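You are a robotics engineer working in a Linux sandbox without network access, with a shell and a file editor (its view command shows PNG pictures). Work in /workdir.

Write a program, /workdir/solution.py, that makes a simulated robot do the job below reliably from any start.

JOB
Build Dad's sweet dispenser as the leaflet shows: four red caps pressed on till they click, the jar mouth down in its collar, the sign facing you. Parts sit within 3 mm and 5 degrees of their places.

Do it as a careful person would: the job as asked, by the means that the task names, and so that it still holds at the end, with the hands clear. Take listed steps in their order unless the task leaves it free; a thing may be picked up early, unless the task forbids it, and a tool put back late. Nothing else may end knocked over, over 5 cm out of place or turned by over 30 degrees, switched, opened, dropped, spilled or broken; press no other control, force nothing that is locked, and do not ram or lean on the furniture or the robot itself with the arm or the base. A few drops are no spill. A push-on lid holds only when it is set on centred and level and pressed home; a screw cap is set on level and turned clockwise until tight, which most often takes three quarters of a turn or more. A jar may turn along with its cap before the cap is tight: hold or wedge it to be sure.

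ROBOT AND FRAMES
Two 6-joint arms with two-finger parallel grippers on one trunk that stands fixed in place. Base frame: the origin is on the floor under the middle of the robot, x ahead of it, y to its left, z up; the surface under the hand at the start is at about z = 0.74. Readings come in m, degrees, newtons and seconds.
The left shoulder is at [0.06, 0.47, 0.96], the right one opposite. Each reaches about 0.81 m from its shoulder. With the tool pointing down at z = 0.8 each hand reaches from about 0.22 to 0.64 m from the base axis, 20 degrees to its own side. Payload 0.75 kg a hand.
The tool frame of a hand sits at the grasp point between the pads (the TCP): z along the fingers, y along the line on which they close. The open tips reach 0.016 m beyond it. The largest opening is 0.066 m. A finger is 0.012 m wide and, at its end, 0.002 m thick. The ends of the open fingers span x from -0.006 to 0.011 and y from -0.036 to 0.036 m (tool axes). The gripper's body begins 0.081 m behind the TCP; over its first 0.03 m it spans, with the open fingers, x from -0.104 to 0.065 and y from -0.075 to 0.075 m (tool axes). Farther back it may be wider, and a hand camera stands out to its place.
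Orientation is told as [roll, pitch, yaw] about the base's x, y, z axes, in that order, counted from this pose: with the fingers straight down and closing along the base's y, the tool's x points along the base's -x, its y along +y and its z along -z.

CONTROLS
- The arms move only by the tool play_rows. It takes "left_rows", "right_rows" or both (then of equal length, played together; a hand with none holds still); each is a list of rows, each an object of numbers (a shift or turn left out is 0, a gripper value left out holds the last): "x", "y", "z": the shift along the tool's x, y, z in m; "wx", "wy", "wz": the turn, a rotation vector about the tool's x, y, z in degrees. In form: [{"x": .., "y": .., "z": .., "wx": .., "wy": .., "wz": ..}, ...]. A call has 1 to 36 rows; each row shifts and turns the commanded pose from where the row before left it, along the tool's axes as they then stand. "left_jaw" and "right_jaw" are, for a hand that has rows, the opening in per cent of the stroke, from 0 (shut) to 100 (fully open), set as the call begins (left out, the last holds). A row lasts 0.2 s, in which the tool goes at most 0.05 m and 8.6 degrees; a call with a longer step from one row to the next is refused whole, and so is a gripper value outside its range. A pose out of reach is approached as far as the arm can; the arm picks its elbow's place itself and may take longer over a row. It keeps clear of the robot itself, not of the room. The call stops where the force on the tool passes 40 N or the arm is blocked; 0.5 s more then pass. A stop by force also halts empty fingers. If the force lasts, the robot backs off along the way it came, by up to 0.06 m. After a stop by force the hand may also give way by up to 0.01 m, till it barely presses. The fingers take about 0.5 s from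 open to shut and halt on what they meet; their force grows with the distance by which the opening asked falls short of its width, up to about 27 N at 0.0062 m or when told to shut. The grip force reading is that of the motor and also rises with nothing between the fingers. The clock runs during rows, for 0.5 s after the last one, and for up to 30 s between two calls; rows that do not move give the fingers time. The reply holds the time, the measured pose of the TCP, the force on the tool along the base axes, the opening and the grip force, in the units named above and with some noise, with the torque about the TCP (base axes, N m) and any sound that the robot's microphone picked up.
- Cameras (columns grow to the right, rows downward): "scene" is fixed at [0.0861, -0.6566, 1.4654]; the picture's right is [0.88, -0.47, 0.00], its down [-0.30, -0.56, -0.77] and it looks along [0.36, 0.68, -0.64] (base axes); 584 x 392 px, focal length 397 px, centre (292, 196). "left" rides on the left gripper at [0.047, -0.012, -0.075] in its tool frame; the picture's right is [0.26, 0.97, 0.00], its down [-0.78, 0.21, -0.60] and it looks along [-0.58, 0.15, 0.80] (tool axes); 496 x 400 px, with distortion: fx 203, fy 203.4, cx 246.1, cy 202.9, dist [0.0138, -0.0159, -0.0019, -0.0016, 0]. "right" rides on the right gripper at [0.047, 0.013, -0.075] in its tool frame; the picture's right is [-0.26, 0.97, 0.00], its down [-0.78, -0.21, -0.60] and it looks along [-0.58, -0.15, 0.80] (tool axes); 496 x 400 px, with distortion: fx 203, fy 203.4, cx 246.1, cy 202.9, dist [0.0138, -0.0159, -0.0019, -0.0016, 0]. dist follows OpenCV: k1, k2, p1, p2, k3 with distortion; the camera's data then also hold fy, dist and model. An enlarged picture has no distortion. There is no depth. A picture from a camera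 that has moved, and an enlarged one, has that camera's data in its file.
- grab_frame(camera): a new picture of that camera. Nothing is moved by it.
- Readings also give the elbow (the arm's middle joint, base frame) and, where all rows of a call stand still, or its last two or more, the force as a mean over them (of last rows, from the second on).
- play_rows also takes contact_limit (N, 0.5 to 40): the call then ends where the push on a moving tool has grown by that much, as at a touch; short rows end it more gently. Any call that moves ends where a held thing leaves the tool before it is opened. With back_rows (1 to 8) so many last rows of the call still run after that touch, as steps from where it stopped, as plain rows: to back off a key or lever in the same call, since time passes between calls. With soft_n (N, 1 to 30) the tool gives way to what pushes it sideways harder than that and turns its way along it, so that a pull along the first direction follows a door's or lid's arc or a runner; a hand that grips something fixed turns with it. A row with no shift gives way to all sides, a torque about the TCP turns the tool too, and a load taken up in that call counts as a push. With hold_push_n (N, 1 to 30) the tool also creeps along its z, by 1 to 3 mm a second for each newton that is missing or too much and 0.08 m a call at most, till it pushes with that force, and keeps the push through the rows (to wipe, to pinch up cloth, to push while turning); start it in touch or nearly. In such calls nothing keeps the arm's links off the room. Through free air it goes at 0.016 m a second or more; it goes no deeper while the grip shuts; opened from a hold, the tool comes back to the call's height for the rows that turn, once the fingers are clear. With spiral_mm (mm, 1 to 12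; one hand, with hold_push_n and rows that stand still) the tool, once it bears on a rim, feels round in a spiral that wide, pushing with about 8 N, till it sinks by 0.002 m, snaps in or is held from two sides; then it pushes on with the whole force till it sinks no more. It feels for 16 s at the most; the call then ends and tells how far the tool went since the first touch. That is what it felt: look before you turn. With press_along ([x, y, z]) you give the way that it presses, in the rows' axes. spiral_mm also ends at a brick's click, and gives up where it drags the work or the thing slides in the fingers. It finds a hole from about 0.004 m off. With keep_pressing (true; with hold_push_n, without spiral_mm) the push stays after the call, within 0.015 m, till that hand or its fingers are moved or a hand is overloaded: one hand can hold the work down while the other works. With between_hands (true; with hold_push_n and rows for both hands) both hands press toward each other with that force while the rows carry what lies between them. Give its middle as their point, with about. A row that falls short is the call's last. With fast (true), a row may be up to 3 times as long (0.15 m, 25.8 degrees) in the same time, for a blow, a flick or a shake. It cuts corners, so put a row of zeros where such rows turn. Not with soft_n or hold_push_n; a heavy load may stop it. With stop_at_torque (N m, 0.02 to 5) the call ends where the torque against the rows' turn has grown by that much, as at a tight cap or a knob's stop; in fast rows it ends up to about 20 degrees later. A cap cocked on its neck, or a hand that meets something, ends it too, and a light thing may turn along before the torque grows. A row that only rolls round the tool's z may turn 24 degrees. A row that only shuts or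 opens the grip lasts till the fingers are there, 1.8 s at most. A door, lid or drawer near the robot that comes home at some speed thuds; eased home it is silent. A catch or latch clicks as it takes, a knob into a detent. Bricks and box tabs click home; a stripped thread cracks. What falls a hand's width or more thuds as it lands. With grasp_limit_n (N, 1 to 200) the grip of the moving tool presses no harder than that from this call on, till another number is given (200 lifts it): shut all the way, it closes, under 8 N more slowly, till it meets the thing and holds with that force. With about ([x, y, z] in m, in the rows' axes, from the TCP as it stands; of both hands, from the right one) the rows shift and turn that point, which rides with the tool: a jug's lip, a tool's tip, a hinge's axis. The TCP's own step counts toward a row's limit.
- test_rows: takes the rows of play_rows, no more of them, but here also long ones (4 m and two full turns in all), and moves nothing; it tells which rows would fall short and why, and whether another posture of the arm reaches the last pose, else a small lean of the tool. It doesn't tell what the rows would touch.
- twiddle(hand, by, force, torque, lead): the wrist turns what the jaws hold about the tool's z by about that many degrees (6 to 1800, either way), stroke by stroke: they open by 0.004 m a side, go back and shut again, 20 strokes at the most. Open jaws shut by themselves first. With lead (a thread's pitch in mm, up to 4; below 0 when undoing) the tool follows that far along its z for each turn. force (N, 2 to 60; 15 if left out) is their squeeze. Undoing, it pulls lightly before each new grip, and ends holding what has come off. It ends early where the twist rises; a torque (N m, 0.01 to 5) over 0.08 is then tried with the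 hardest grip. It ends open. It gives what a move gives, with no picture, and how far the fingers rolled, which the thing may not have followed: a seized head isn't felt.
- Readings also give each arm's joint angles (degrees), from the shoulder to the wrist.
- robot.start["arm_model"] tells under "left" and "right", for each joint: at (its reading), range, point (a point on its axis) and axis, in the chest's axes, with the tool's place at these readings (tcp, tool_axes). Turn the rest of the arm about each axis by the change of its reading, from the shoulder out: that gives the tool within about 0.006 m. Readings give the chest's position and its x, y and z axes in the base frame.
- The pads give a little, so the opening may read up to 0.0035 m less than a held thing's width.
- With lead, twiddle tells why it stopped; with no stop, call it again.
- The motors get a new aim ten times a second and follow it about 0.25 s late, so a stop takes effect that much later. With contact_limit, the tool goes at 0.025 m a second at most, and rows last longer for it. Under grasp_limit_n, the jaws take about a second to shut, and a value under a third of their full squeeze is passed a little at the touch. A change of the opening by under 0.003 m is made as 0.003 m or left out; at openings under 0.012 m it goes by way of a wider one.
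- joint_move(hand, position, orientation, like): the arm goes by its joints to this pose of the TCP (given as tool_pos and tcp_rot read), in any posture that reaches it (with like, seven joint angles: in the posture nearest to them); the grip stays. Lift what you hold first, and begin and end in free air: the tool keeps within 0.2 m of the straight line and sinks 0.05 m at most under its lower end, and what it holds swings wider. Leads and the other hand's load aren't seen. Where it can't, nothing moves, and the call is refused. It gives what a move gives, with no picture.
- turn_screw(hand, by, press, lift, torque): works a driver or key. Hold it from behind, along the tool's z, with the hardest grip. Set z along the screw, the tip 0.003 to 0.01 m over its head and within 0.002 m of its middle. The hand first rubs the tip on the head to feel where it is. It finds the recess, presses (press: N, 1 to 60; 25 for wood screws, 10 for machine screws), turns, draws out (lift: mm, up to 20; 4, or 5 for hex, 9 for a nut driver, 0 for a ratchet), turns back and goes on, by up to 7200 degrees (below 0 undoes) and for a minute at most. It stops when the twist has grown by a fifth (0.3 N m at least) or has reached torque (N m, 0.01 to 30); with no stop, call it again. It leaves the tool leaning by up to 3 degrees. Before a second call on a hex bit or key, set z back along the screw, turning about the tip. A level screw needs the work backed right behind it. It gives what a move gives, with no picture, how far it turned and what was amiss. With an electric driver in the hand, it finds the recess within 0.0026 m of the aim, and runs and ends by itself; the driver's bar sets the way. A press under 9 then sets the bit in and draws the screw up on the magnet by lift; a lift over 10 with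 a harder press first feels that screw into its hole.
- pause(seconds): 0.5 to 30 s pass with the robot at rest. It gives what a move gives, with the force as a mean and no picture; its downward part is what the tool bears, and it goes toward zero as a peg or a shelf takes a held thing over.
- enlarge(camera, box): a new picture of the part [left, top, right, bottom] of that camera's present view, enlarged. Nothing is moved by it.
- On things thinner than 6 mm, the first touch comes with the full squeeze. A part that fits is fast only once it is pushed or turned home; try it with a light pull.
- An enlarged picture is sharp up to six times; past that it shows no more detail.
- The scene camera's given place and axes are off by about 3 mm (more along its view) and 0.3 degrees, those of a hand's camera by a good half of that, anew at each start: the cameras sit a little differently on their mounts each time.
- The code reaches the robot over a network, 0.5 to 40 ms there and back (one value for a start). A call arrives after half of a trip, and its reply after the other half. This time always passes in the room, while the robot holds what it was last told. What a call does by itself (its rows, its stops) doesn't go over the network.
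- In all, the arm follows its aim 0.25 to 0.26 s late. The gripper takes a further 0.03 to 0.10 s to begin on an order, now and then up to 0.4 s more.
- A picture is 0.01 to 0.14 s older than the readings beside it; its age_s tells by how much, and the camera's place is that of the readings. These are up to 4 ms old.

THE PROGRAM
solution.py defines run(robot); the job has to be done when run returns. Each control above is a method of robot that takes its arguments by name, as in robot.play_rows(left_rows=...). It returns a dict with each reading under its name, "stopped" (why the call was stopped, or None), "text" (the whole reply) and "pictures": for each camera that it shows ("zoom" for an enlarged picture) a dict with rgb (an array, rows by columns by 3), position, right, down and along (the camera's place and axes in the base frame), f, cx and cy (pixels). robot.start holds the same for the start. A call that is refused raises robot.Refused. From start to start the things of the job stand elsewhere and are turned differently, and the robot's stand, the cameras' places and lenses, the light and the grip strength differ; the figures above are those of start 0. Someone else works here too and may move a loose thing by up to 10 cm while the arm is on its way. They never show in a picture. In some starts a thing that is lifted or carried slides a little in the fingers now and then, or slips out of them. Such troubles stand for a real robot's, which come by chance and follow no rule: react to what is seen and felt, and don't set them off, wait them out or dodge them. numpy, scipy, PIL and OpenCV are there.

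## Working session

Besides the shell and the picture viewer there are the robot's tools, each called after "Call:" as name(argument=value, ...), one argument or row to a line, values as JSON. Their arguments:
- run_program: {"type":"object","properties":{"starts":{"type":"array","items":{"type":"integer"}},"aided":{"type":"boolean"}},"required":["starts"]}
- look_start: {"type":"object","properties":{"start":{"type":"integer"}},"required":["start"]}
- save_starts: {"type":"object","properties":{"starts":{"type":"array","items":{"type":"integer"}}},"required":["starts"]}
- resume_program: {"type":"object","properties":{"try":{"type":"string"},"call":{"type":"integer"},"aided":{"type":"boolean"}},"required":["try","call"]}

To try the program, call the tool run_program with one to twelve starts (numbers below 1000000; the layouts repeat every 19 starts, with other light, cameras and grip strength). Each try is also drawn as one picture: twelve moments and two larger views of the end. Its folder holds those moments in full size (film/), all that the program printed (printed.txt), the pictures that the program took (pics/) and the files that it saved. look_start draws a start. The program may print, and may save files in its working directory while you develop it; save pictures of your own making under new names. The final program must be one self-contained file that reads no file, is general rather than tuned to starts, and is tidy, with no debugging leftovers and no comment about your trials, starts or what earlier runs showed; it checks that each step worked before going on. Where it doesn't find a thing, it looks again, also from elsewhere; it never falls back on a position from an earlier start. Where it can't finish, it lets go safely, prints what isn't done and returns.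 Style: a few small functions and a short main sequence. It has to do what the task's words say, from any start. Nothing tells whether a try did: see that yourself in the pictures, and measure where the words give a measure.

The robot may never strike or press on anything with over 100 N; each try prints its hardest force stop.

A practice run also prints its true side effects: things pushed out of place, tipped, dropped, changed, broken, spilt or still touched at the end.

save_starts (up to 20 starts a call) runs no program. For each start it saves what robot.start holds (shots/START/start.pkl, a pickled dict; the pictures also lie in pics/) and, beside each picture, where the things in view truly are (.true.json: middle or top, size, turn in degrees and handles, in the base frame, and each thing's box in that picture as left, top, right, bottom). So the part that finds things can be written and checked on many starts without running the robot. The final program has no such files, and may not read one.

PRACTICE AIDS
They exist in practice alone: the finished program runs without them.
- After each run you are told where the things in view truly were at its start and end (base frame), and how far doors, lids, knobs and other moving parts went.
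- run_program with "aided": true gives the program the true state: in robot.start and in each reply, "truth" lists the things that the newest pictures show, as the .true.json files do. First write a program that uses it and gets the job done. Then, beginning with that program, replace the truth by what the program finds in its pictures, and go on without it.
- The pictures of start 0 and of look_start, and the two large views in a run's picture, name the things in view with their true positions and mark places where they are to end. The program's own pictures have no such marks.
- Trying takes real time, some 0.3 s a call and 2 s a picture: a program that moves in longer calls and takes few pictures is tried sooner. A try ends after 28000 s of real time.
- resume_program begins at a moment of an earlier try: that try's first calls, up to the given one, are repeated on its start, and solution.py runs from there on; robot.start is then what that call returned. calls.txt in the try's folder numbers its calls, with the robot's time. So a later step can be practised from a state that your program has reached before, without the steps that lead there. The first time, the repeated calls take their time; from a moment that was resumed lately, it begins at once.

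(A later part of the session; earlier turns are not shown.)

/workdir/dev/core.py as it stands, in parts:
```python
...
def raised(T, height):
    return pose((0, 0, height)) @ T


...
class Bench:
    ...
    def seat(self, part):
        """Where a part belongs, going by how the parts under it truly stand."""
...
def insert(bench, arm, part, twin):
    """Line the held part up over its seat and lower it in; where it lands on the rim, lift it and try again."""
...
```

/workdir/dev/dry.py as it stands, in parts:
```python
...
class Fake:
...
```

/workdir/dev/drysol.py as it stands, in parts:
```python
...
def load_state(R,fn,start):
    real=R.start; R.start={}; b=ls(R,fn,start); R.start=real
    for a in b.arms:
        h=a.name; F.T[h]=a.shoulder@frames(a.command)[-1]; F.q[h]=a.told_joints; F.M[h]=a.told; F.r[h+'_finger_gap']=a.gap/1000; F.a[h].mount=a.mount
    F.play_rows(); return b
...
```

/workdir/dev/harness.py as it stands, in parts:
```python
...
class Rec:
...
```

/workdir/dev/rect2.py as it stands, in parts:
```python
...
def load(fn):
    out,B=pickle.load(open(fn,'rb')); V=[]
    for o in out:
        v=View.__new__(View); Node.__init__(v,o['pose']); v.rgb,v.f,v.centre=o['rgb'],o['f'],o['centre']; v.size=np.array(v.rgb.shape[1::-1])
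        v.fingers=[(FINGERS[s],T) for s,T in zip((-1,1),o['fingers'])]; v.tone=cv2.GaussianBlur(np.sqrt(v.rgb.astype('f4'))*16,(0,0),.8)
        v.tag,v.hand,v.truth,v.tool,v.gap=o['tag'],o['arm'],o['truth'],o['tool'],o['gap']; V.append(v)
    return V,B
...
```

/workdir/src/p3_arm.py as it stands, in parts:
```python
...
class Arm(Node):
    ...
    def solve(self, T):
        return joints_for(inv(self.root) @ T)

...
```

```bash
cd /workdir/runs/025_start1 && grep -v " find " log.txt | cut -c1-150 | head -170
```

```text
#126 grasp right side board [ 0.5 -0.8  1.4  0.1  0.1 -0.1]
#127  gap 17.3 17.8 [0.1 0.3 0.2]
#132  watch [9.1 9.3 9.8] [ 0.1 -0.4  0.4 -0.2  0.5 -0.3] [ 0.8  0.1 -0.4  0.  -0.2  0. ]
#133   lower 10.0 [ 0.7  1.2  9.6  0.1 -0.3  0. ]
#134   lower 4.0 [-0.2 -0.2  4.6 -0.1 -0.1 -0.1]
#135   lower -3.0 [-0.7 -1.2  2.3 -0.1  0.1 -0.2]
#146 grasp right side board [ 1.1  1.2 -0.1 -0.2 -0.  -0. ]
#147  gap 17.5 17.8 [-0.4 -0.1 -0.2]
#152  watch [9.8 9.7 9.8] [ 1.8 -1.3 -0.8 -0.1 -1.  -0.1] [-1.4  0.1 -0.6  0.1  0.4  0.1]
== state hover call 152 time 319.7 324.7 cpu 3
--- trial 0 [-8.9 41.9  0. ] 1.5
#155  watch [9.8 9.7 9.4] [ 0.1 -0.1  0.9  0.4  0.1 -0.3] [ 0.4 -0.2  1.1 -0.2  0.1 -0. ]
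 a [ 2.4 -1.2 16.6 -2.7 -7.5  0. ]
 b [ 1.  -1.9 15.4 -2.9 -7.1  0.1]
 c [-1.5 -4.6 11.5 -3.6 -6.5  0.1]
 F [-5.2 -6.3  9.8 -3.8 -5.9  0.5]
 F [-9.  -2.5 10.  -3.2 -5.3  0.5]
 F [-9.9 -2.  10.1 -3.1 -5.1  0.6]
#163  watch [7.9 9.8 9.5] [ 0.2  1.5  0.5  1.4 -0.4 -0. ] [-0.7 -0.3 -0.1  0.3 -0.3 -0.1]
 seen [-11.6   0.5  10.9  -1.5  -5.8   0.7]
 out [ 1.6 -0.8 18.1 -0.1 -0.5  0.3]
--- trial 1 [ -8.9 -41.9   0. ] 1.5
#168  watch [9.8 9.3 9.5] [-0.5  0.3 -0.1  0.1  0.6  0.1] [-1.1  0.1 -0.6 -0.3  0.1  0.1]
 a [ 3.4  7.2 12.8  3.8 -7.6 -0.2]
 b [ 3.2  0.2 12.9  3.1 -6.9  0.3]
 c [ 2.5  2.4  6.4  2.8 -7.1  0.1]
 F [ 0.1  0.6  8.8  2.8 -6.9 -0.3]
 F [-0.9 -1.6  9.8  2.5 -6.7 -0.4]
 F [-2.  -3.5 10.5  2.1 -6.7 -0.4]
#176  watch [9.8 9.7 9.2] [ 0.5  2.   0.1  1.5 -0.6  0.3] [ 1.7  0.1  1.1 -0.  -0.2 -0.1]
 seen [ 0.  -0.3  8.1  3.5 -7.5  0. ]
 out [ 3.   5.5 22.3  0.6 -0.5 -0.2]
--- trial 2 [-8.9 41.9  0. ] 2.5
#181  watch [9.8 9.3 9.5] [-1.  -0.5  0.1 -0.4  1.  -0.4] [-0.8  0.2 -0.8 -0.   0.1  0.1]
 a [ 0.6 -1.8 21.3 -2.8 -6.7 -0.1]
 b [ 2.9  0.7 13.  -2.7 -7.4 -0.1]
 c [ 2.4 -5.9  7.5 -3.7 -6.9 -0.1]
 F [ 0.2 -3.1  3.8 -2.9 -6.7  0.6]
#187  watch [9.8 9.7 9.2] [ 0.6  2.1  0.3  1.7 -0.6 -0.7] [ 0.3 -0.5  0.7  0.2  0.  -0. ]
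 seen [ 0.7  0.1  4.5 -1.  -7.2  0.1]
 up [ 0.5  1.6  5.1 -0.3 -0.1 -0.2]
 HOME [ 1.4 -1.6  0.4 -0.5  0.1 -0.1]
 out [ 1.6 -1.  26.9 -0.4  0.1 -0.1]
--- trial 3 [ -8.9 -41.9   0. ] 2.5
#194  watch [9.8 9.6 9.5] [-0.2 -0.4  0.1 -0.2  0.3  0.3] [-0.4  0.2 -0.6 -0.1 -0.  -0. ]
 a [ 2.9  6.2 20.5  3.1 -6.9  0.2]
 b [ 2.9  1.5 12.4  3.3 -6.9  0. ]
 c [ 1.7  1.3  9.   2.6 -7.  -0.5]
 F [ 0.7 -1.2  4.8  3.  -7.2 -0.1]
#200  watch [9.8 9.7 9.3] [-0.1 -0.2  0.2 -0.2  0.   0.3] [ 1.3  0.2  0.6 -0.   0.1 -0.1]
 seen [ 1.3  0.   4.1  2.8 -7.1  0.3]
 up [ 1.4 -1.9  6.4 -0.1  0.1  0.1]
 HOME [ 1.2 -1.7  0.4 -0.1  0.1  0. ]
 out [-1.2 -3.5 30.6 -0.   0.4  0.2]
--- trial 4 [-8.9 41.9  0. ] 3.5
#207  watch [9.7 9.3 9.5] [ 0.3  1.2  0.1  0.9 -0.3 -0. ] [-0.9  0.2 -0.8 -0.  -0.1  0.1]
 a [ 2.1 -0.6 22.1 -2.8 -7.  -0.2]
 b [ 1.  -2.5 12.1 -3.1 -7.   0. ]
 c [ 2.1 -2.3  4.7 -3.3 -6.9  0.2]
 F [ 1.1 -2.   4.5 -2.6 -6.6  0.7]
#213  watch [9.8 9.8 9.1] [-0.2  0.6  0.   0.5  0.2 -0.7] [ 0.7 -0.3  0.9  0.1 -0.  -0. ]
 seen [ 0.9 -0.2  3.5 -2.1 -6.5  0.2]
 up [ 0.5  0.7  4.5 -0.2 -0.2  0. ]
 HOME [ 1.4 -2.5 -0.5 -0.4 -0.1  0.1]
 out [-0.4 -2.9 27.7 -0.4  0.3  0.2]
--- trial 5 [ -8.9 -41.9   0. ] 3.5
#220  watch [9.9 9.6 9.5] [-0.   0.5  0.1  0.5  0.   0.2] [-0.5  0.4 -0.9 -0.1 -0.   0. ]
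 a [ 1.   3.4 19.4  3.2 -7.2 -0.3]
 b [ 1.1  1.7 16.6  3.1 -6.9 -0.3]
 c [ 2.1  0.3  7.2  2.6 -7.  -0.3]
 F [ 1.1 -4.6  6.5  2.5 -6.8 -0.1]
#226  watch [9.5 9.6 9.2] [-0.1  3.4  0.3  2.8  0.1  0.2] [ 0.2 -0.1 -0.   0.2  0.1 -0.2]
 seen [ 1.2  0.1  4.4  5.4 -6.6  0.5]
 up [ 1.8 -1.9  7.2  0.1  0.8  0.3]
 HOME [ 2.1 -2.1  1.6 -0.2  0.6  0.2]
 out [-1.3 -0.5 28.7 -0.2  0.6 -0.4]
--- trial 6 [-8.9 41.9  0. ] 1.5
#233  watch [9.7 9.4 9.5] [-0.7  0.4 -0.   0.3  0.5  0.3] [-0.2  0.2  0.  -0.2 -0.   0.3]
 a [ 2.5 -0.2 20.8 -2.9 -6.8  0.2]
 b [ 2.6 -1.9 15.  -3.  -7.   0.2]
 c [ 2.4 -2.   4.2 -3.  -7.   0.1]
 F [ 1.9 -1.9  4.1 -2.8 -7.1  0.5]
#239  watch [9.9 9.7 9.3] [-0.8  0.8  0.   0.6  0.6 -0.5] [ 0.6 -0.6  0.7 -0.1 -0.   0. ]
 seen [ 0.8 -0.2  3.6 -2.4 -6.5 -0.1]
 up [ 0.8 -1.1  4.4 -0.1  0.   0. ]
 HOME [ 1.1 -2.2  0.2 -0.4 -0.1  0.1]
 out [ 0.9 -2.9 25.3 -0.3 -0.1  0.2]
--- trial 7 [ -8.9 -41.9   0. ] 1.5
#246  watch [9.9 9.4 9.5] [ 0.5  0.3  0.1  0.3 -0.4  0.1] [-0.4  0.5 -0.4  0.   0.  -0.1]
 a [ 1.3  3.2 18.8  3.3 -7.1  0.2]
 b [ 1.6  3.5 15.   3.3 -6.9  0.2]
 c [ 0.8  1.1  7.2  3.  -6.4 -0.1]
 F [ 0.4 -1.8  6.9  2.7 -6.8  0. ]
 F [ 0.3 -3.   7.4  2.4 -6.8 -0.1]
 F [-0.4 -4.9  8.5  2.  -6.8 -0.3]
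#254  watch [6.7 9.7 9.2] [ 0.1  3.3  0.9  1.9 -0.2  0.8] [ 0.5  0.1  0.5  0.4 -0.4 -0.2]
 seen [ 0.1 -0.4  6.3  4.3 -7.4  0.9]
 up [-0.2 -3.6 10.9 -0.5  0.9 -0. ]
 HOME [ 0.7 -3.5  2.4 -0.5  1.  -0.1]
 out [ 0.6  2.  25.2  0.2  0.4 -0.4]
--- trial 8 [-8.9 41.9  0. ] 2.5
#261  watch [9.8 9.4 9.5] [-0.2 -0.6 -0.9  0.3  0.3  0.1] [-0.2 -0.2 -0.8 -0.3  0.3  0.3]
 a [ 3.3 -2.4 25.  -3.1 -6.6  0.2]
 b [ 3.4 -2.5 15.7 -3.2 -7.2  0. ]
 c [ 1.5 -2.7  7.3 -3.3 -7.3 -0.3]
 F [ 0.3 -1.4  5.8 -2.9 -7.   0.3]
#267  watch [9.5 9.7 9.3] [ 0.9 -0.2  0.1 -0.2 -0.7 -0.7] [ 0.3 -0.2  0.7  0.1  0.1 -0.2]
 seen [ 0.9 -0.5  4.6 -2.9 -7.6 -0.1]
 up [ 1.  -1.2  3.6 -0.2 -0.2 -0. ]
 HOME [ 1.5 -2.3  0.2 -0.1 -0.1  0. ]
 out [ 0.5 -2.4 25.6 -0.1 -0.2 -0.1]
--- trial 9 [ -8.9 -41.9   0. ] 2.5
#274  watch [9.8 9.2 9.5] [0.  0.2 0.1 0.2 0.  0.2] [-0.5  0.4 -0.8 -0.1 -0.   0.1]
 a [ 2.8  2.  18.5  3.2 -7.5  0. ]
 b [ 2.7  2.7 14.3  3.1 -7.   0.2]
 c [ 0.8  2.1  8.5  3.  -6.5 -0. ]
 F [ 0.8 -2.7  6.6  2.7 -6.7  0.1]
 F [-1.8 -6.7 13.   1.9 -6.3  0.1]
 F [ -3.  -12.3  16.4   0.8  -6.1  -0.2]
#282  watch [5.7 9.6 9.1] [ 1.3  0.5 -1.6  1.  -1.1  0.5] [ 0.2 -0.2  0.9  0.3 -0.3 -0.1]
 seen [ -1.4 -10.6  12.2   2.1  -7.6   0.6]
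 out [-1.1  2.6 25.7  0.5  0.4 -0.3]
--- trial 10 [-8.9 41.9  0. ] 3.5
#287  watch [5.  9.5 9.5] [ 0.3  1.6  0.4  1.  -0.3  0.4] [-0.3 -0.2 -0.8  0.1 -0.2 -0.2]
 a [ 2.2 -0.4 16.9 -2.8 -7.4 -0.2]
 b [ 2.8 -0.6 12.8 -3.  -7.3 -0.3]
 c [ 1.7 -2.9  7.7 -3.1 -7.  -0.1]
 F [ 0.1 -1.5  7.7 -2.7 -6.5  0.8]
 F [-3.3  0.6  8.5 -2.1 -5.7  1.3]
 F [-32.2  37.9   8.9  -0.4  -2.8  -1.4]
#295  watch [9.7 9.4 9.8] [-2.2  1.4  2.9  1.   2.  -1.3] [ 0.6 -0.5  0.9  0.1  0.1 -0.1]
 seen [-33.9  40.3  11.5   0.6  -0.7  -2.5]
 out [-0.6 -2.3 26.3 -0.   0.2  0.5]
--- trial 11 [ -8.9 -41.9   0. ] 3.5
#300  watch [9.7 9.7 9.5] [ 0.3 -1.2  0.1 -0.9 -0.2  0.1] [ 0.1  0.9 -0.6 -0.4  0.3  0.3]
 a [ 0.8  2.  18.7  3.  -6.7 -0.1]
 b [-0.2  2.1 15.6  3.  -6.4  0.1]
 c [ 1.4  1.7  7.6  3.  -7.  -0.2]
 F [ 0.6 -2.6  7.6  2.4 -7.1 -0.2]
 F [ 0.1 -7.6  9.8  1.6 -6.9 -0.3]
 F [ -1.3 -16.7  16.4   0.2  -6.5  -0.4]
#308  watch [4.6 9.5 9.1] [ 1.2  2.6 -1.   1.4 -0.5 -0.4] [-0.  -0.7  0.1  0.4 -0.2 -0.2]
 seen [ -0.9 -13.3  13.2   2.   -7.2  -0.6]
 out [ 0.2  1.2 24.8  0.4 -0.2  0.1]
```

```bash
cd /workdir/runs/025_start1 && awk -F'[# ]' '$2>=148 && $2<=235' moves.txt | sed 's/ gap.*//' | cut -c1-200
```

```text
#148 l rows 9 want [ 0. -0. 35.] miss [ 0.8 -0.6 -1.4] dq [-0.1  0.4 -0.3  0.3  0.1 -0.2] lag [-0.1 -1.  -0.3 -0.1 -0.1  0.8] h 0---++ droop [ 0.  -0.1 -0.1  0.2  0.   0.4] slack [0.3 0.5 0.5]
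#149 l rows 19 want [  66.3 -170.1   50.3] miss [-0.1 -0.5 -0. ] dq [-0.1  0.3 -0.6  0.2  0.4  0.3] lag [-0.2 -0.3  0.3 -0.3 -0.5  0.6] h -+--++ droop [ 0.  -0.5  0.1 -0.1 -0.1  0.6] slack [0.3 0.5 0.
#150 r rows 22 want [ 186.3  285.  -279.8] miss [-6.5  4.  -9.9] dq [ 0.8  1.3 -0.5 -0.8  0.3  1.1] lag [ 0.1  0.  -0.   0.1 -0.1 -0.6] h ++-+-- droop [ 0.6  0.6 -0.1 -0.7  0.2  0.7] slack [0.3 0.7 0.
#153 l rows 9 want [ 11.3   2.1 -39.6] miss [-1.1  0.1 -0.1] dq [ 0.1 -0.7  1.2 -0.5 -0.7  0.1] lag [-0.2  0.4 -0.9  0.2  0.2  0.5] h -+-+++ droop [ 0.1 -0.8  0.7 -0.3 -0.5  0.3] slack [0.3 0.5 0.5]
#156 l rows 4 want [ 1.9  4.7 -6.8] miss [-0.4  0.2 -2.6] dq [-0.   0.8 -1.1 -0.1  0.8  0.3] lag [-0.2 -1.5  1.1  0.2 -0.6 -0.4] h 0-++-- droop [ 0.1 -0.2 -0.5  0.2  0.2  0.2] slack [0.3 0.5 0.5]
#157 l rows 4 want [ 0.4 -0.2 -1.4] miss [ 0.  -0.6  0.4] dq [-0.   0.5 -1.1 -0.1  0.7  0.2] lag [-0.2 -1.7  1.7  0.3 -0.9 -0.4] h 0-++-- droop [ 0.1 -0.4 -0.1  0.2 -0.2  0.1] slack [0.3 0.8 0.7]
#158 l rows 5 want [ -0.1   0.6 -10.4] miss [ 1.8 -2.3  6.8] dq [-0.  -0.  -1.1  0.2  0.4  0.1] lag [-0.2 -1.5  2.  -0.  -1.  -0.4] h 0-++-- droop [ 0.1 -0.6  0.2  0.2 -0.6  0.1] slack [0.3 0.9 0.7]
#159 l rows 6 want [-11.4  -4.3  -8.9] miss [12.7  1.6  7.3] dq [ 0.7  0.6 -2.1  1.3  0.4  0. ] lag [-1.  -0.2  1.6 -1.  -1.  -0.3] h -+--0- droop [ 0.1 -0.6  0.2  0.2 -0.6  0.1] slack [0.3 0.9 0.7]
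#160 l rows 6 want [-20.2  -6.6  -8.3] miss [17.3  3.7  8.2] dq [ 1.2  0.7 -2.5  1.4  0.5  0.1] lag [-1.4 -0.3  2.  -1.2 -1.1 -0.4] h -00--- droop [ 0.1 -0.6  0.2  0.2 -0.6  0.1] slack [0.3 0.9 0.7]
#161 l rows 6 want [-25.3  -8.8  -9.2] miss [24.9  8.2  9.2] dq [ 1.7  0.7 -2.6  2.3  0.6  0.2] lag [-2.  -0.4  2.1 -2.1 -1.2 -0.5] h -00--- droop [ 0.1 -0.6  0.2  0.2 -0.6  0.1] slack [0.3 0.9 0.7]
#164 l rows 9 want [ 2.7 19.4 11.8] miss [ 0.6  1.1 -5.8] dq [-0.   0.6 -0.1  0.4 -0.  -0.4] lag [ 0.4 -2.1  1.  -0.2 -0.5  0.1] h +-+--- droop [ 0.1 -0.6  0.2  0.2 -0.6  0.1] slack [0.3 0.9 0.7]
#165 l rows 5 want [-0.6 -4.1 13.8] miss [ 2.  -0.9 -2.4] dq [-0.   0.5 -0.3  0.5 -0.4 -0.1] lag [-0.2 -0.1 -0.2 -0.3 -0.2  0.5] h -+--++ droop [ 0.1 -0.6  0.2  0.2 -0.6  0.1] slack [0.3 0.9 0.7]
#166 l rows 7 want [ 0.3 -9.2 -0.6] miss [ 3.2 -2.6  1.8] dq [ 0.   2.2 -4.6  0.3  1.4  0.5] lag [-0.3 -2.   4.2 -0.3 -1.8 -0. ] h -+--++ droop [ 0.1 -0.7  0.3 -0.  -0.4  0.1] slack [0.3 0.8 0.6]
#169 l rows 5 want [-0.9  8.6 -9.4] miss [-4.1  1.1 -5.6] dq [-0.2 -0.1  1.2 -0.4 -0.1 -0.1] lag [ 0.5 -3.5  2.4  0.  -1.7 -0.7] h +-+--- droop [ 0.  -2.8  3.  -0.3 -1.8 -0.4] slack [0.3 0.8 0.6]
#170 l rows 4 want [ 4.1 -1.1  1.6] miss [ 1.9  1.6 -2. ] dq [ 0.3 -0.1  0.6 -0.1 -0.4 -0.1] lag [ 0.2 -1.8  0.6  0.2 -1.3 -0.5] h ++-+-- droop [ 0.2 -2.7  1.8  0.  -1.7 -0.3] slack [0.3 0.8 0.6]
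#171 l rows 5 want [-2.  -1.6 -8. ] miss [-0.6  0.8  1.3] dq [-0.1 -0.6  1.1  0.2 -0.3 -0.3] lag [-0.  -1.2  1.3 -0.1 -1.1 -0.3] h -+++-- droop [ 0.1 -2.7  1.6  0.1 -1.5 -0.3] slack [0.2 0.8 0.7]
#172 l rows 5 want [ 4.6 -2.6 -1.4] miss [-2.8  0.7  3.7] dq [-0.1 -1.4  2.  -0.2 -0.4 -0. ] lag [ 0.5 -0.5 -1.   0.3 -1.1  0.1] h ++-+++ droop [ 0.1 -2.7  1.6  0.1 -1.5 -0.3] slack [0.2 0.8 0.7]
#173 l rows 4 want [ 4.7 -1.  -2.7] miss [-2.9  0.3  3.4] dq [-0.1 -1.1  1.4 -0.3 -0.1  0.1] lag [ 0.5 -0.8 -0.4  0.4 -1.3 -0. ] h +0-+-0 droop [ 0.1 -2.7  1.6  0.1 -1.5 -0.3] slack [0.2 0.8 0.7]
#174 l rows 4 want [ 4.8 -0.6 -2.4] miss [-3.5 -0.3  2.8] dq [-0.2 -0.5  0.3 -0.2  0.5  0.3] lag [ 0.6 -1.4  0.6  0.3 -1.9 -0.2] h +0-+-0 droop [ 0.1 -2.7  1.6  0.1 -1.5 -0.3] slack [0.2 0.8 0.7]
#177 l rows 7 want [-5.2 10.8 12.6] miss [-4.6  2.5 -1.1] dq [-0.2 -0.6  1.3 -0.4  0.   0.1] lag [ 0.  -2.9  1.1  0.5 -1.5 -0.7] h --++-- droop [ 0.1 -2.7  1.6  0.1 -1.5 -0.3] slack [0.2 0.8 0.7]
#178 l rows 5 want [ 4.7 -5.5  9.1] miss [-1.5  1.6  3.2] dq [-0.  -0.8  0.8 -0.1  0.   0.3] lag [-0.1 -1.1  0.1  0.2 -1.5 -0.2] h -+--++ droop [ 0.1 -2.7  1.6  0.1 -1.5 -0.3] slack [0.2 0.8 0.7]
#179 l rows 7 want [ -0.8 -11.6  -7.1] miss [ 0.4  0.9 -0. ] dq [ 0.1 -0.5  1.  -0.1 -0.7 -0.1] lag [-0.2 -0.9 -0.3  0.2 -0.8 -0.1] h -+-+++ droop [ 0.1 -2.5  1.4  0.2 -1.5 -0.3] slack [0.2 1.1 0.7]
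#182 l rows 5 want [ 1.1  4.5 -7.6] miss [ 0.1 -0.6  2.2] dq [ 0.1 -0.1 -0.4 -0.4  0.2  0.3] lag [ 0.2 -0.8  0.   0.6 -1.  -0.8] h ++-++- droop [ 0.  -1.9  0.4  0.2 -0.8 -0.3] slack [0.2 1.1 0.7]
#183 l rows 4 want [-0.2  0.6 -6.2] miss [-2.3  0.9 -2.2] dq [-0.1 -0.1  0.5 -0.1  0.1 -0. ] lag [-0.1 -0.8  0.6  0.5 -1.  -0.7] h -+++-- droop [-0.  -1.9  0.5  0.4 -0.9 -0.4] slack [0.2 1.1 0.6]
#184 l rows 5 want [ 2.2 -0.9 -7.8] miss [2.9 1.  2.8] dq [ 0.1 -0.5  0.6  0.6 -0.6 -0.1] lag [ 0.  -0.3  0.2 -0.1 -0.4 -0.6] h ++++-- droop [ 0.  -1.9  0.4  0.5 -0.9 -0.4] slack [0.2 1.1 0.5]
#185 l rows 8 want [-17.2 -10.6  -5.6] miss [15.5  9.2  1.6] dq [ 1.3  0.3 -0.4  1.4  0.2  0. ] lag [-1.4 -1.1  0.3 -0.9 -1.2 -0.7] h -+---- droop [ 0.  -1.9  0.4  0.5 -0.9 -0.4] slack [0.2 1.1 0.5]
#188 l rows 8 want [ 1.6  9.4 -3.5] miss [-2.1  0.2  3.4] dq [-0.3 -0.6  0.7  0.4 -0.  -0.2] lag [ 0.5 -2.3  0.1  0.1 -0.9 -0.5] h +-+--- droop [ 0.  -1.9  0.4  0.5 -0.9 -0.4] slack [0.2 1.1 0.5]
#189 l rows 5 want [  2.   -0.2 -10.4] miss [1.  1.4 5.6] dq [ 0.  -0.8  0.6  0.4 -0.1  0. ] lag [ 0.1  0.   0.2  0.1 -0.9 -0.7] h 0+++-- droop [ 0.  -1.9  0.4  0.5 -0.9 -0.4] slack [0.2 1.1 0.5]
#190 l rows 7 want [-0.8 -1.4 23.4] miss [0.5 1.7 3.1] dq [ 0.  -0.7  0.8  0.4 -0.3 -0.1] lag [ 0.2 -2.3 -0.9  0.1 -0.6  0.1] h 0---++ droop [ 0.  -1.9  0.4  0.5 -0.9 -0.4] slack [0.2 1.1 0.5]
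#191 l rows 5 want [-0.5 -4.7  4.9] miss [ 1.8  2.8 -1.9] dq [ 0.2 -0.1  0.6  0.4 -0.3  0.1] lag [-0.3 -0.7 -0.7  0.1 -0.6 -0.1] h -+--++ droop [ 0.  -1.9  0.4  0.5 -0.9 -0.4] slack [0.2 1.1 0.5]
#192 l rows 7 want [  0.4 -12.8  -1.2] miss [ 1.5  0.  -0.7] dq [-0.   1.9 -3.6  0.4  1.9  0.6] lag [-0.3 -2.7  3.2 -0.1 -2.7 -0.7] h -+--++ droop [-0.  -1.9  0.2  0.3 -0.8 -0.4] slack [0.2 1.1 0.7]
#195 l rows 5 want [ 0.2  5.5 -6.6] miss [-4.1  1.3  1.6] dq [-0.3 -1.7  3.   0.  -1.1 -0.9] lag [ 0.5 -2.4  0.6 -0.1 -1.6 -0.4] h +-+--- droop [-0.  -3.   3.  -0.1 -2.7 -1. ] slack [0.2 1.1 0.7]
#196 l rows 4 want [ 4.1 -1.3 -5.6] miss [ 0.9  1.5 -2.4] dq [ 0.2 -0.3  0.9 -0.2 -0.6 -0.1] lag [ 0.2  0.1 -1.6  0.1 -1.   0.2] h ++-0++ droop [ 0.2 -1.3 -0.  -0.1 -1.6 -0.1] slack [0.2 1.1 0.7]
#197 l rows 5 want [-1.  -1.5 -7.6] miss [0.2 0.5 3.7] dq [-0.  -0.9  1.2  0.3 -0.5  0.2] lag [ 0.   0.9 -0.8 -0.3 -0.8 -0.6] h -+++-- droop [ 0.2 -1.2 -0.3 -0.  -1.3 -0.1] slack [0.2 1.2 0.7]
#198 l rows 5 want [ 5.  -2.5 -3. ] miss [-2.   0.9 -1. ] dq [ 0.   0.5 -0.9 -0.5  1.1  0.5] lag [ 0.3 -0.5 -0.2  0.5 -2.4 -0.3] h ++-+++ droop [ 0.2 -1.2 -0.3 -0.  -1.3 -0.1] slack [0.2 1.2 0.7]
#201 l rows 7 want [-3.9  9.1 -4.8] miss [1.8 1.5 4.3] dq [ 0.2 -0.5  0.2 -0.   0.1  0.2] lag [ 0.1 -1.9  0.2  0.  -1.4 -0.6] h +-++-- droop [ 0.2 -1.2 -0.3 -0.  -1.3 -0.1] slack [0.2 1.2 0.7]
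#202 l rows 5 want [ -1.8  -1.5 -11.3] miss [1.6 1.4 5.3] dq [ 0.2 -0.6  0.2 -0.1  0.2  0.3] lag [ 0.1  0.6  0.2  0.1 -1.5 -0.7] h 0+++-- droop [ 0.2 -1.2 -0.3 -0.  -1.3 -0.1] slack [0.2 1.2 0.7]
#203 l rows 7 want [-1.4 -1.5 23.7] miss [ 3.5 -0.8  6.5] dq [ 0.3  0.1 -1.4 -0.4  0.8  0.5] lag [ 0.  -2.5  0.3  0.3 -2.1 -0.3] h 0---++ droop [ 0.2 -1.2 -0.3 -0.  -1.3 -0.1] slack [0.2 1.2 0.7]
#204 l rows 5 want [-3.4 -2.2  1.5] miss [ 1.8  1.3 -0.1] dq [ 0.2  0.1 -0.3 -0.2  0.3  0.2] lag [-0.2 -0.2 -0.7  0.2 -1.6  0. ] h -+--++ droop [ 0.2 -1.2 -0.3 -0.  -1.3 -0.1] slack [0.2 1.2 0.7]
#205 l rows 7 want [ -4.1 -11.1  -3.8] miss [ 0.2 -1.5 -1.5] dq [ 0.1  0.5 -0.7 -0.3  0.1  0.5] lag [-0.2 -0.6 -0.1  0.4 -1.5 -0.4] h -+-+++ droop [ 0.1 -1.3 -0.2  0.1 -1.4 -0.1] slack [0.2 1.2 0.6]
#208 l rows 5 want [ 1.6  8.  -6. ] miss [-1.2  0.6  3. ] dq [-0.  -0.6  0.6 -0.2 -0.   0.2] lag [ 0.3 -2.3  0.6  0.6 -1.5 -1.1] h +-++-- droop [ 0.  -1.7  0.5  0.4 -1.5 -0.7] slack [0.2 1.2 0.6]
#209 l rows 4 want [ 1.1 -0.6 -7. ] miss [ 0.3 -0.4 -2.9] dq [-0.   0.3  0.   0.1 -0.3 -0.3] lag [ 0.3 -0.2 -0.8  0.5 -1.1 -0.9] h 0+-+-- droop [ 0.1 -1.1 -0.1  0.6 -1.5 -0.9] slack [0.2 1.2 0.6]
#210 l rows 5 want [-0.4  0.4 -7.1] miss [-0.1  0.7 -0.2] dq [-0.1 -0.3  0.8  0.4 -0.4 -0.5] lag [ 0.4  0.2 -0.2  0.2 -0.9 -0.5] h 0+++-- droop [ 0.1 -1.2 -0.1  0.5 -1.3 -0.8] slack [0.2 1.1 0.6]
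#211 l rows 9 want [-18.8 -13.2  -3.4] miss [19.3 13.   2.9] dq [ 1.7 -0.1  0.1  1.7  0.3  0.1] lag [-1.8 -0.  -0.8 -1.2 -1.6 -1.1] h -+---- droop [ 0.1 -1.2 -0.1  0.5 -1.3 -0.8] slack [0.2 1.1 0.6]
#214 l rows 9 want [ 2.7  8.2 -3.1] miss [-1.   0.2  2.6] dq [-0.2 -0.2  0.   0.2  0.4 -0.1] lag [ 0.5 -2.   0.5  0.3 -1.7 -0.9] h +-+--- droop [ 0.1 -1.2 -0.1  0.5 -1.3 -0.8] slack [0.2 1.1 0.6]
#215 l rows 5 want [ 0.9 -0.2 -9.6] miss [2.  1.4 4.7] dq [ 0.1 -0.5  0.1  0.3  0.3 -0. ] lag [ 0.2  0.3  0.5  0.2 -1.6 -1. ] h 0+++-- droop [ 0.1 -1.2 -0.1  0.5 -1.3 -0.8] slack [0.2 1.1 0.6]
#216 l rows 7 want [-1.8 -1.4 24.3] miss [2.3 0.2 3.9] dq [ 0.1 -0.3 -0.1  0.3  0.  -0.2] lag [ 0.2 -2.  -0.6  0.3 -1.3 -0.5] h 0---++ droop [ 0.1 -1.2 -0.1  0.5 -1.3 -0.8] slack [0.2 1.1 0.6]
#217 l rows 5 want [-2.3 -3.2  4.1] miss [2.  0.8 0.3] dq [ 0.1  0.1 -0.2  0.2  0.1 -0.2] lag [-0.3 -0.2 -0.5  0.3 -1.4 -0.5] h -+--++ droop [ 0.1 -1.2 -0.1  0.5 -1.3 -0.8] slack [0.2 1.1 0.6]
#218 l rows 7 want [  0.2 -10.7  -3.4] miss [ 0.6  0.3 -1.9] dq [-0.1  0.2  0.   0.5 -0.1 -0.8] lag [-0.2 -0.4 -0.6 -0.1 -1.2  0.3] h -+--++ droop [ 0.  -1.2 -0.   0.4 -1.4 -0.8] slack [0.3 1.  0.6]
#221 l rows 4 want [ 1.1  5.6 -5.8] miss [-1.1 -0.6  0.5] dq [-0.1  0.3 -0.7 -0.1  0.6  0.4] lag [ 0.5 -2.8  1.2  0.  -1.8 -0.7] h +-+0-- droop [ 0.1 -1.5 -0.  -0.1 -1.2  0. ] slack [0.3 1.  0.6]
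#222 l rows 4 want [ 1.1  0.6 -4.5] miss [ 0.5 -0.1  1.7] dq [ 0.1 -0.1 -0.2 -0.2  0.1  0.4] lag [ 0.4 -2.7  1.4  0.2 -1.9 -1.1] h +-++-- droop [ 0.2 -1.8  0.6  0.  -1.8 -0.4] slack [0.3 1.  0.6]
#223 l rows 5 want [ -0.6   0.1 -11.7] miss [1.2 0.9 1.9] dq [ 0.  -0.6  0.9  0.3 -0.6  0.1] lag [-0.1 -0.1  0.4 -0.2 -1.3 -1. ] h -+++-- droop [ 0.2 -1.7  0.7  0.1 -1.9 -0.6] slack [0.3 1.  0.6]
#224 l rows 5 want [ 5.4 -3.1 -0.3] miss [-0.7  2.1 -0.6] dq [ 0.2 -0.3  0.6 -0.4  0.1  0.1] lag [ 0.3 -0.4 -0.5  0.6 -2.  -0.3] h ++-+++ droop [ 0.2 -1.7  0.7  0.1 -1.9 -0.6] slack [0.3 1.  0.6]
#227 l rows 7 want [-7.6  8.7 -7.1] miss [2.  2.6 5.1] dq [ 0.4 -1.2  1.2 -0.3 -0.7 -0.1] lag [-0.5 -1.6  0.2  0.5 -1.1 -0.8] h --++-- droop [ 0.2 -1.7  0.7  0.1 -1.9 -0.6] slack [0.3 1.  0.6]
#228 l rows 5 want [ -2.   -2.6 -12.1] miss [1.8 2.8 6.3] dq [ 0.3 -1.3  1.3  0.  -0.7 -0.3] lag [-0.4  0.6  0.   0.1 -1.2 -0.7] h 0+++-- droop [ 0.2 -1.7  0.7  0.1 -1.9 -0.6] slack [0.3 1.  0.6]
#229 l rows 7 want [-1.7 -2.9 22.7] miss [ 0.3 -0.2  4.4] dq [ 0.1 -0.8  0.8  0.  -0.7  0.1] lag [-0.1 -1.9 -0.7  0.1 -1.2 -0.3] h 0---++ droop [ 0.2 -1.7  0.7  0.1 -1.9 -0.6] slack [0.3 1.  0.6]
#230 l rows 5 want [-0.3 -2.8  3.6] miss [0.5 1.3 1.7] dq [ 0.1 -0.3  0.3  0.  -0.  -0.2] lag [-0.2 -0.4 -0.2  0.1 -1.9 -0. ] h -+--++ droop [ 0.2 -1.7  0.7  0.1 -1.9 -0.6] slack [0.3 1.  0.6]
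#231 l rows 7 want [ -2.7 -11.   -5.7] miss [-0.2 -0.2 -1.2] dq [ 0.1 -0.2  0.4 -0.3 -0.5  0.2] lag [-0.2 -0.4 -0.5  0.4 -1.4 -0.3] h -+-+++ droop [ 0.2 -1.6  0.6  0.1 -1.9 -0.5] slack [0.3 1.1 0.7]
#234 l rows 4 want [ 2.2  6.1 -5.3] miss [-1.6  1.5  1.8] dq [-0.1 -0.8  1.2 -0.1 -0.3 -0.5] lag [ 0.4 -1.8 -0.3  0.5 -1.1 -0.5] h +-++-- droop [ 0.1 -1.5  0.2  0.4 -1.4 -0.7] slack [0.3 1.1 0.7]
#235 l rows 4 want [ 1.6 -1.5 -5.8] miss [-0.2  1.2  0.1] dq [ 0.  -0.2  0.5  0.1 -0.1 -0.3] lag [ 0.4 -0.1 -1.   0.3 -1.1 -0. ] h ++-+-+ droop [ 0.1 -1.2 -0.2  0.4 -1.2 -0.5] slack [0.3 0.9 0.4]
```

```bash
cd /workdir/runs/025_start1 && python3 - <<'E'
import sys; sys.path.insert(0,'/workdir/dev')
from dry import *
F=Fake(1); R=Rec(F); R.start={}
import glob
b=load_state(R,'state_hover.pkl',1); a=b.arms[0]; p=b.parts[1]
print(a.told_joints,a.errors)
for h in(40,20,0): print(h,a.solve(raised(b.seat(p),h)@inv(a.carried))-a.errors[:6])
for f in sorted(glob.glob('v/*.pkl'))[:24]:
    o=pickle.load(open(f,'rb'))
    if o['arm']=='left': print(f,a.solve(o['tool'])-a.errors[:6])
E
cat /workdir/dev/sysid.py | head -60; ls /workdir/runs/02[23]_start1
```

```text
[-61.7  52.3  38.8  19.2  80.6 116.1] [ 0.4 -0.2 -0.3 -0.8 -1.3  1.3 -2.  -0.3 -1.9  0.  -0.4  0.   0.7  0.2  6.5  0.1  0.9  0. ]
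40 [-59.6  50.1  48.1  18.9  72.6 115.3]
20 [-59.6  51.2  50.   19.3  69.9 114.3]
0 [-59.5  52.4  51.4  19.6  67.3 113.4]
v/121.pkl [-7.  29.9 74.6  0.  77.2 -7.7]
v/132.pkl [-49.8  25.6  98.    1.6  57.6 128.8]
v/141.pkl [-62.4  10.4 110.1  24.4  54.1 103.8]
v/151.pkl [-61.7  52.3  38.8  19.2  80.6 116.1]
v/154.pkl [-62.4  60.5  31.2  24.1  84.1 116.4]
v/162.pkl [-62.6  61.   33.5  24.5  80.5 113.5]
v/167.pkl [-61.   67.8  15.4  20.8  92.3 120.3]
v/175.pkl [-60.7  64.9  24.9  21.2  86.7 119.2]
v/180.pkl [-63.2  56.9  39.2  27.4  78.5 113.2]
v/186.pkl [-63.   59.   39.3  27.7  77.8 111.5]
v/193.pkl [-61.9  65.8  20.7  23.7  90.1 118.2]
v/199.pkl [-61.4  63.9  28.4  23.2  84.6 117. ]
v/206.pkl [-63.7  59.2  35.6  28.5  80.5 113.3]
v/212.pkl [-63.5  57.4  43.3  29.8  74.9 109.2]
import sys,pickle; sys.path.insert(0,'/workdir/dev')
from kin import *
import models0 as M, fitdims as F
from rect import paste
np.set_printoptions(precision=1,suppress=True,linewidth=200)
def fingers(gap):
    g=gap/2; out=[]
    for s in(-1,1):
        out.append(np.array([(x,s*(g+y),z) for z,xs,ys in[(17,(-8,8),(-1,4)),(-50,(-29,29),(2,32)),(-81,(-22,22),(3,32))] for x in xs for y in ys],float))
    return Shape(out)
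def search(v,sh,C,fmask,reach=70):
    t=cv2.GaussianBlur(v.tone,(0,0),2.0); gx=cv2.Sobel(t,-1,1,0)/8; gy=cv2.Sobel(t,-1,0,1)/8; best=[]
    for roll in(-6,-4,-2,0,2,4,6):
      for k in (0.96,1,1.04):
        C1=pose(turn=C[:3,3]/norm(C[:3,3])*roll)@C; C1[:3,3]*=k
        ids=sh.outline(inv(C1)[:3,3])[::4]; P=apply(C1,sh.points[ids]); px=v.project(P); n,_=v.normals(P,sh.along[ids]@C1[:3,:3].T)
        s=np.arange(-reach,reach+1,3); S=np.stack(np.meshgrid(s,s),-1).reshape(-1,2)
        q=np.clip(np.round(px[None]+S[:,None]).astype(int),0,v.size-1)
        r=norm(gx[q[...,1],q[...,0]]*n[:,0,None]+gy[q[...,1],q[...,0]]*n[:,1,None])*~fmask[q[...,1],q[...,0]]
        sc=np.minimum(r,3).mean(1); b=S[sc.argmax()]
        a=C1[:3,3]/norm(C1[:3,3]); c=C1[:3,3]+np.r_[b*C1[2,3]/v.f,0]; c/=norm(c)
        best.append((sc.max(),pose(turn=np.degrees(np.cross(a,c)))@C1))
    return max(best,key=lambda b:b[0])[1]
def fit(v,sh,C,mask):
    for sig in[8,6,5,4,3,3,2,2,1.5,1,1,1]:
        ids,px,n,r,w,G,J=F.meas(v,sh,C,int(2*sig+2),sig,lambda P:mask(apply(C,P)))
        H=J.T@(J*w[:,None])+1e-2*np.eye(6); d=np.linalg.solve(H,J.T@(w*r)); C=C@pose(d[:3],d[3:])
    return C,px,w,r
if __name__=='__main__':
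    L=pickle.load(open(sys.argv[1],'rb')); sh=M.base(**M.PAR['base']); fg=fingers(66)
    tr=L[0][2]['truth']; tr=tr['things'] if isinstance(tr,dict) else tr
    B=F.true_pose('base',[t for t in tr if 'oak' in t['name']][0]); out=[]; ims=[]; prev=None
    for n,k,r in L:
        if 'left_tool_pos' in r: last=r
        if n!='enlarge': continue
        h=k['camera']
        if h=='scene': break
        v=View(r['pictures']['zoom']); m=inv(read_T(last,h))@v.told
        mask=lambda P:~fg.hides(m[:3,3],apply(m,P),1.0)
        yy,xx=np.mgrid[:400:4,:496:4]; rays=np.c_[(np.c_[xx.ravel(),yy.ravel()]-v.centre)/v.f,np.ones(xx.size)]*300
        fm=cv2.resize((~mask(rays)).reshape(xx.shape).astype('u1'),(496,400))>0
        C=search(v,sh,inv(v.told)@B,fm); C,px,w,res=fit(v,sh,C,mask)
        cam=B@inv(C); tool=cam@inv(m); rd=read_T(last,h); q=read_q(last,h)
        qt=ik(SH[h],tool); qr=ik(SH[h],rd)
        print(h[0],q.round(0),'dp',tool[:3,3]-rd[:3,3],'dr',turn_of(tool@inv(rd)),'dq',qt-qr,'q %.2f'%np.mean(w>0.05))
        out.append(dict(h=h,cam=cam,told=v.told,rd=rd,q=qr,m=m,good=np.mean(w>.05),f=last[h+'_contact_force'],tq=last[h+'_wrist_torque'])); ims.append(F.draw(v,px,w))
    pickle.dump(out,open(sys.argv[1].replace('log.pkl','sysid.pkl'),'wb')); paste(ims[::8],1500)
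/workdir/runs/022_start1:
calls.txt
film
film.png
id.pkl
pics
printed.txt
solution.py

/workdir/runs/023_start1:
calls.txt
film
film.png
id.pkl
pics
printed.txt
solution.py
```

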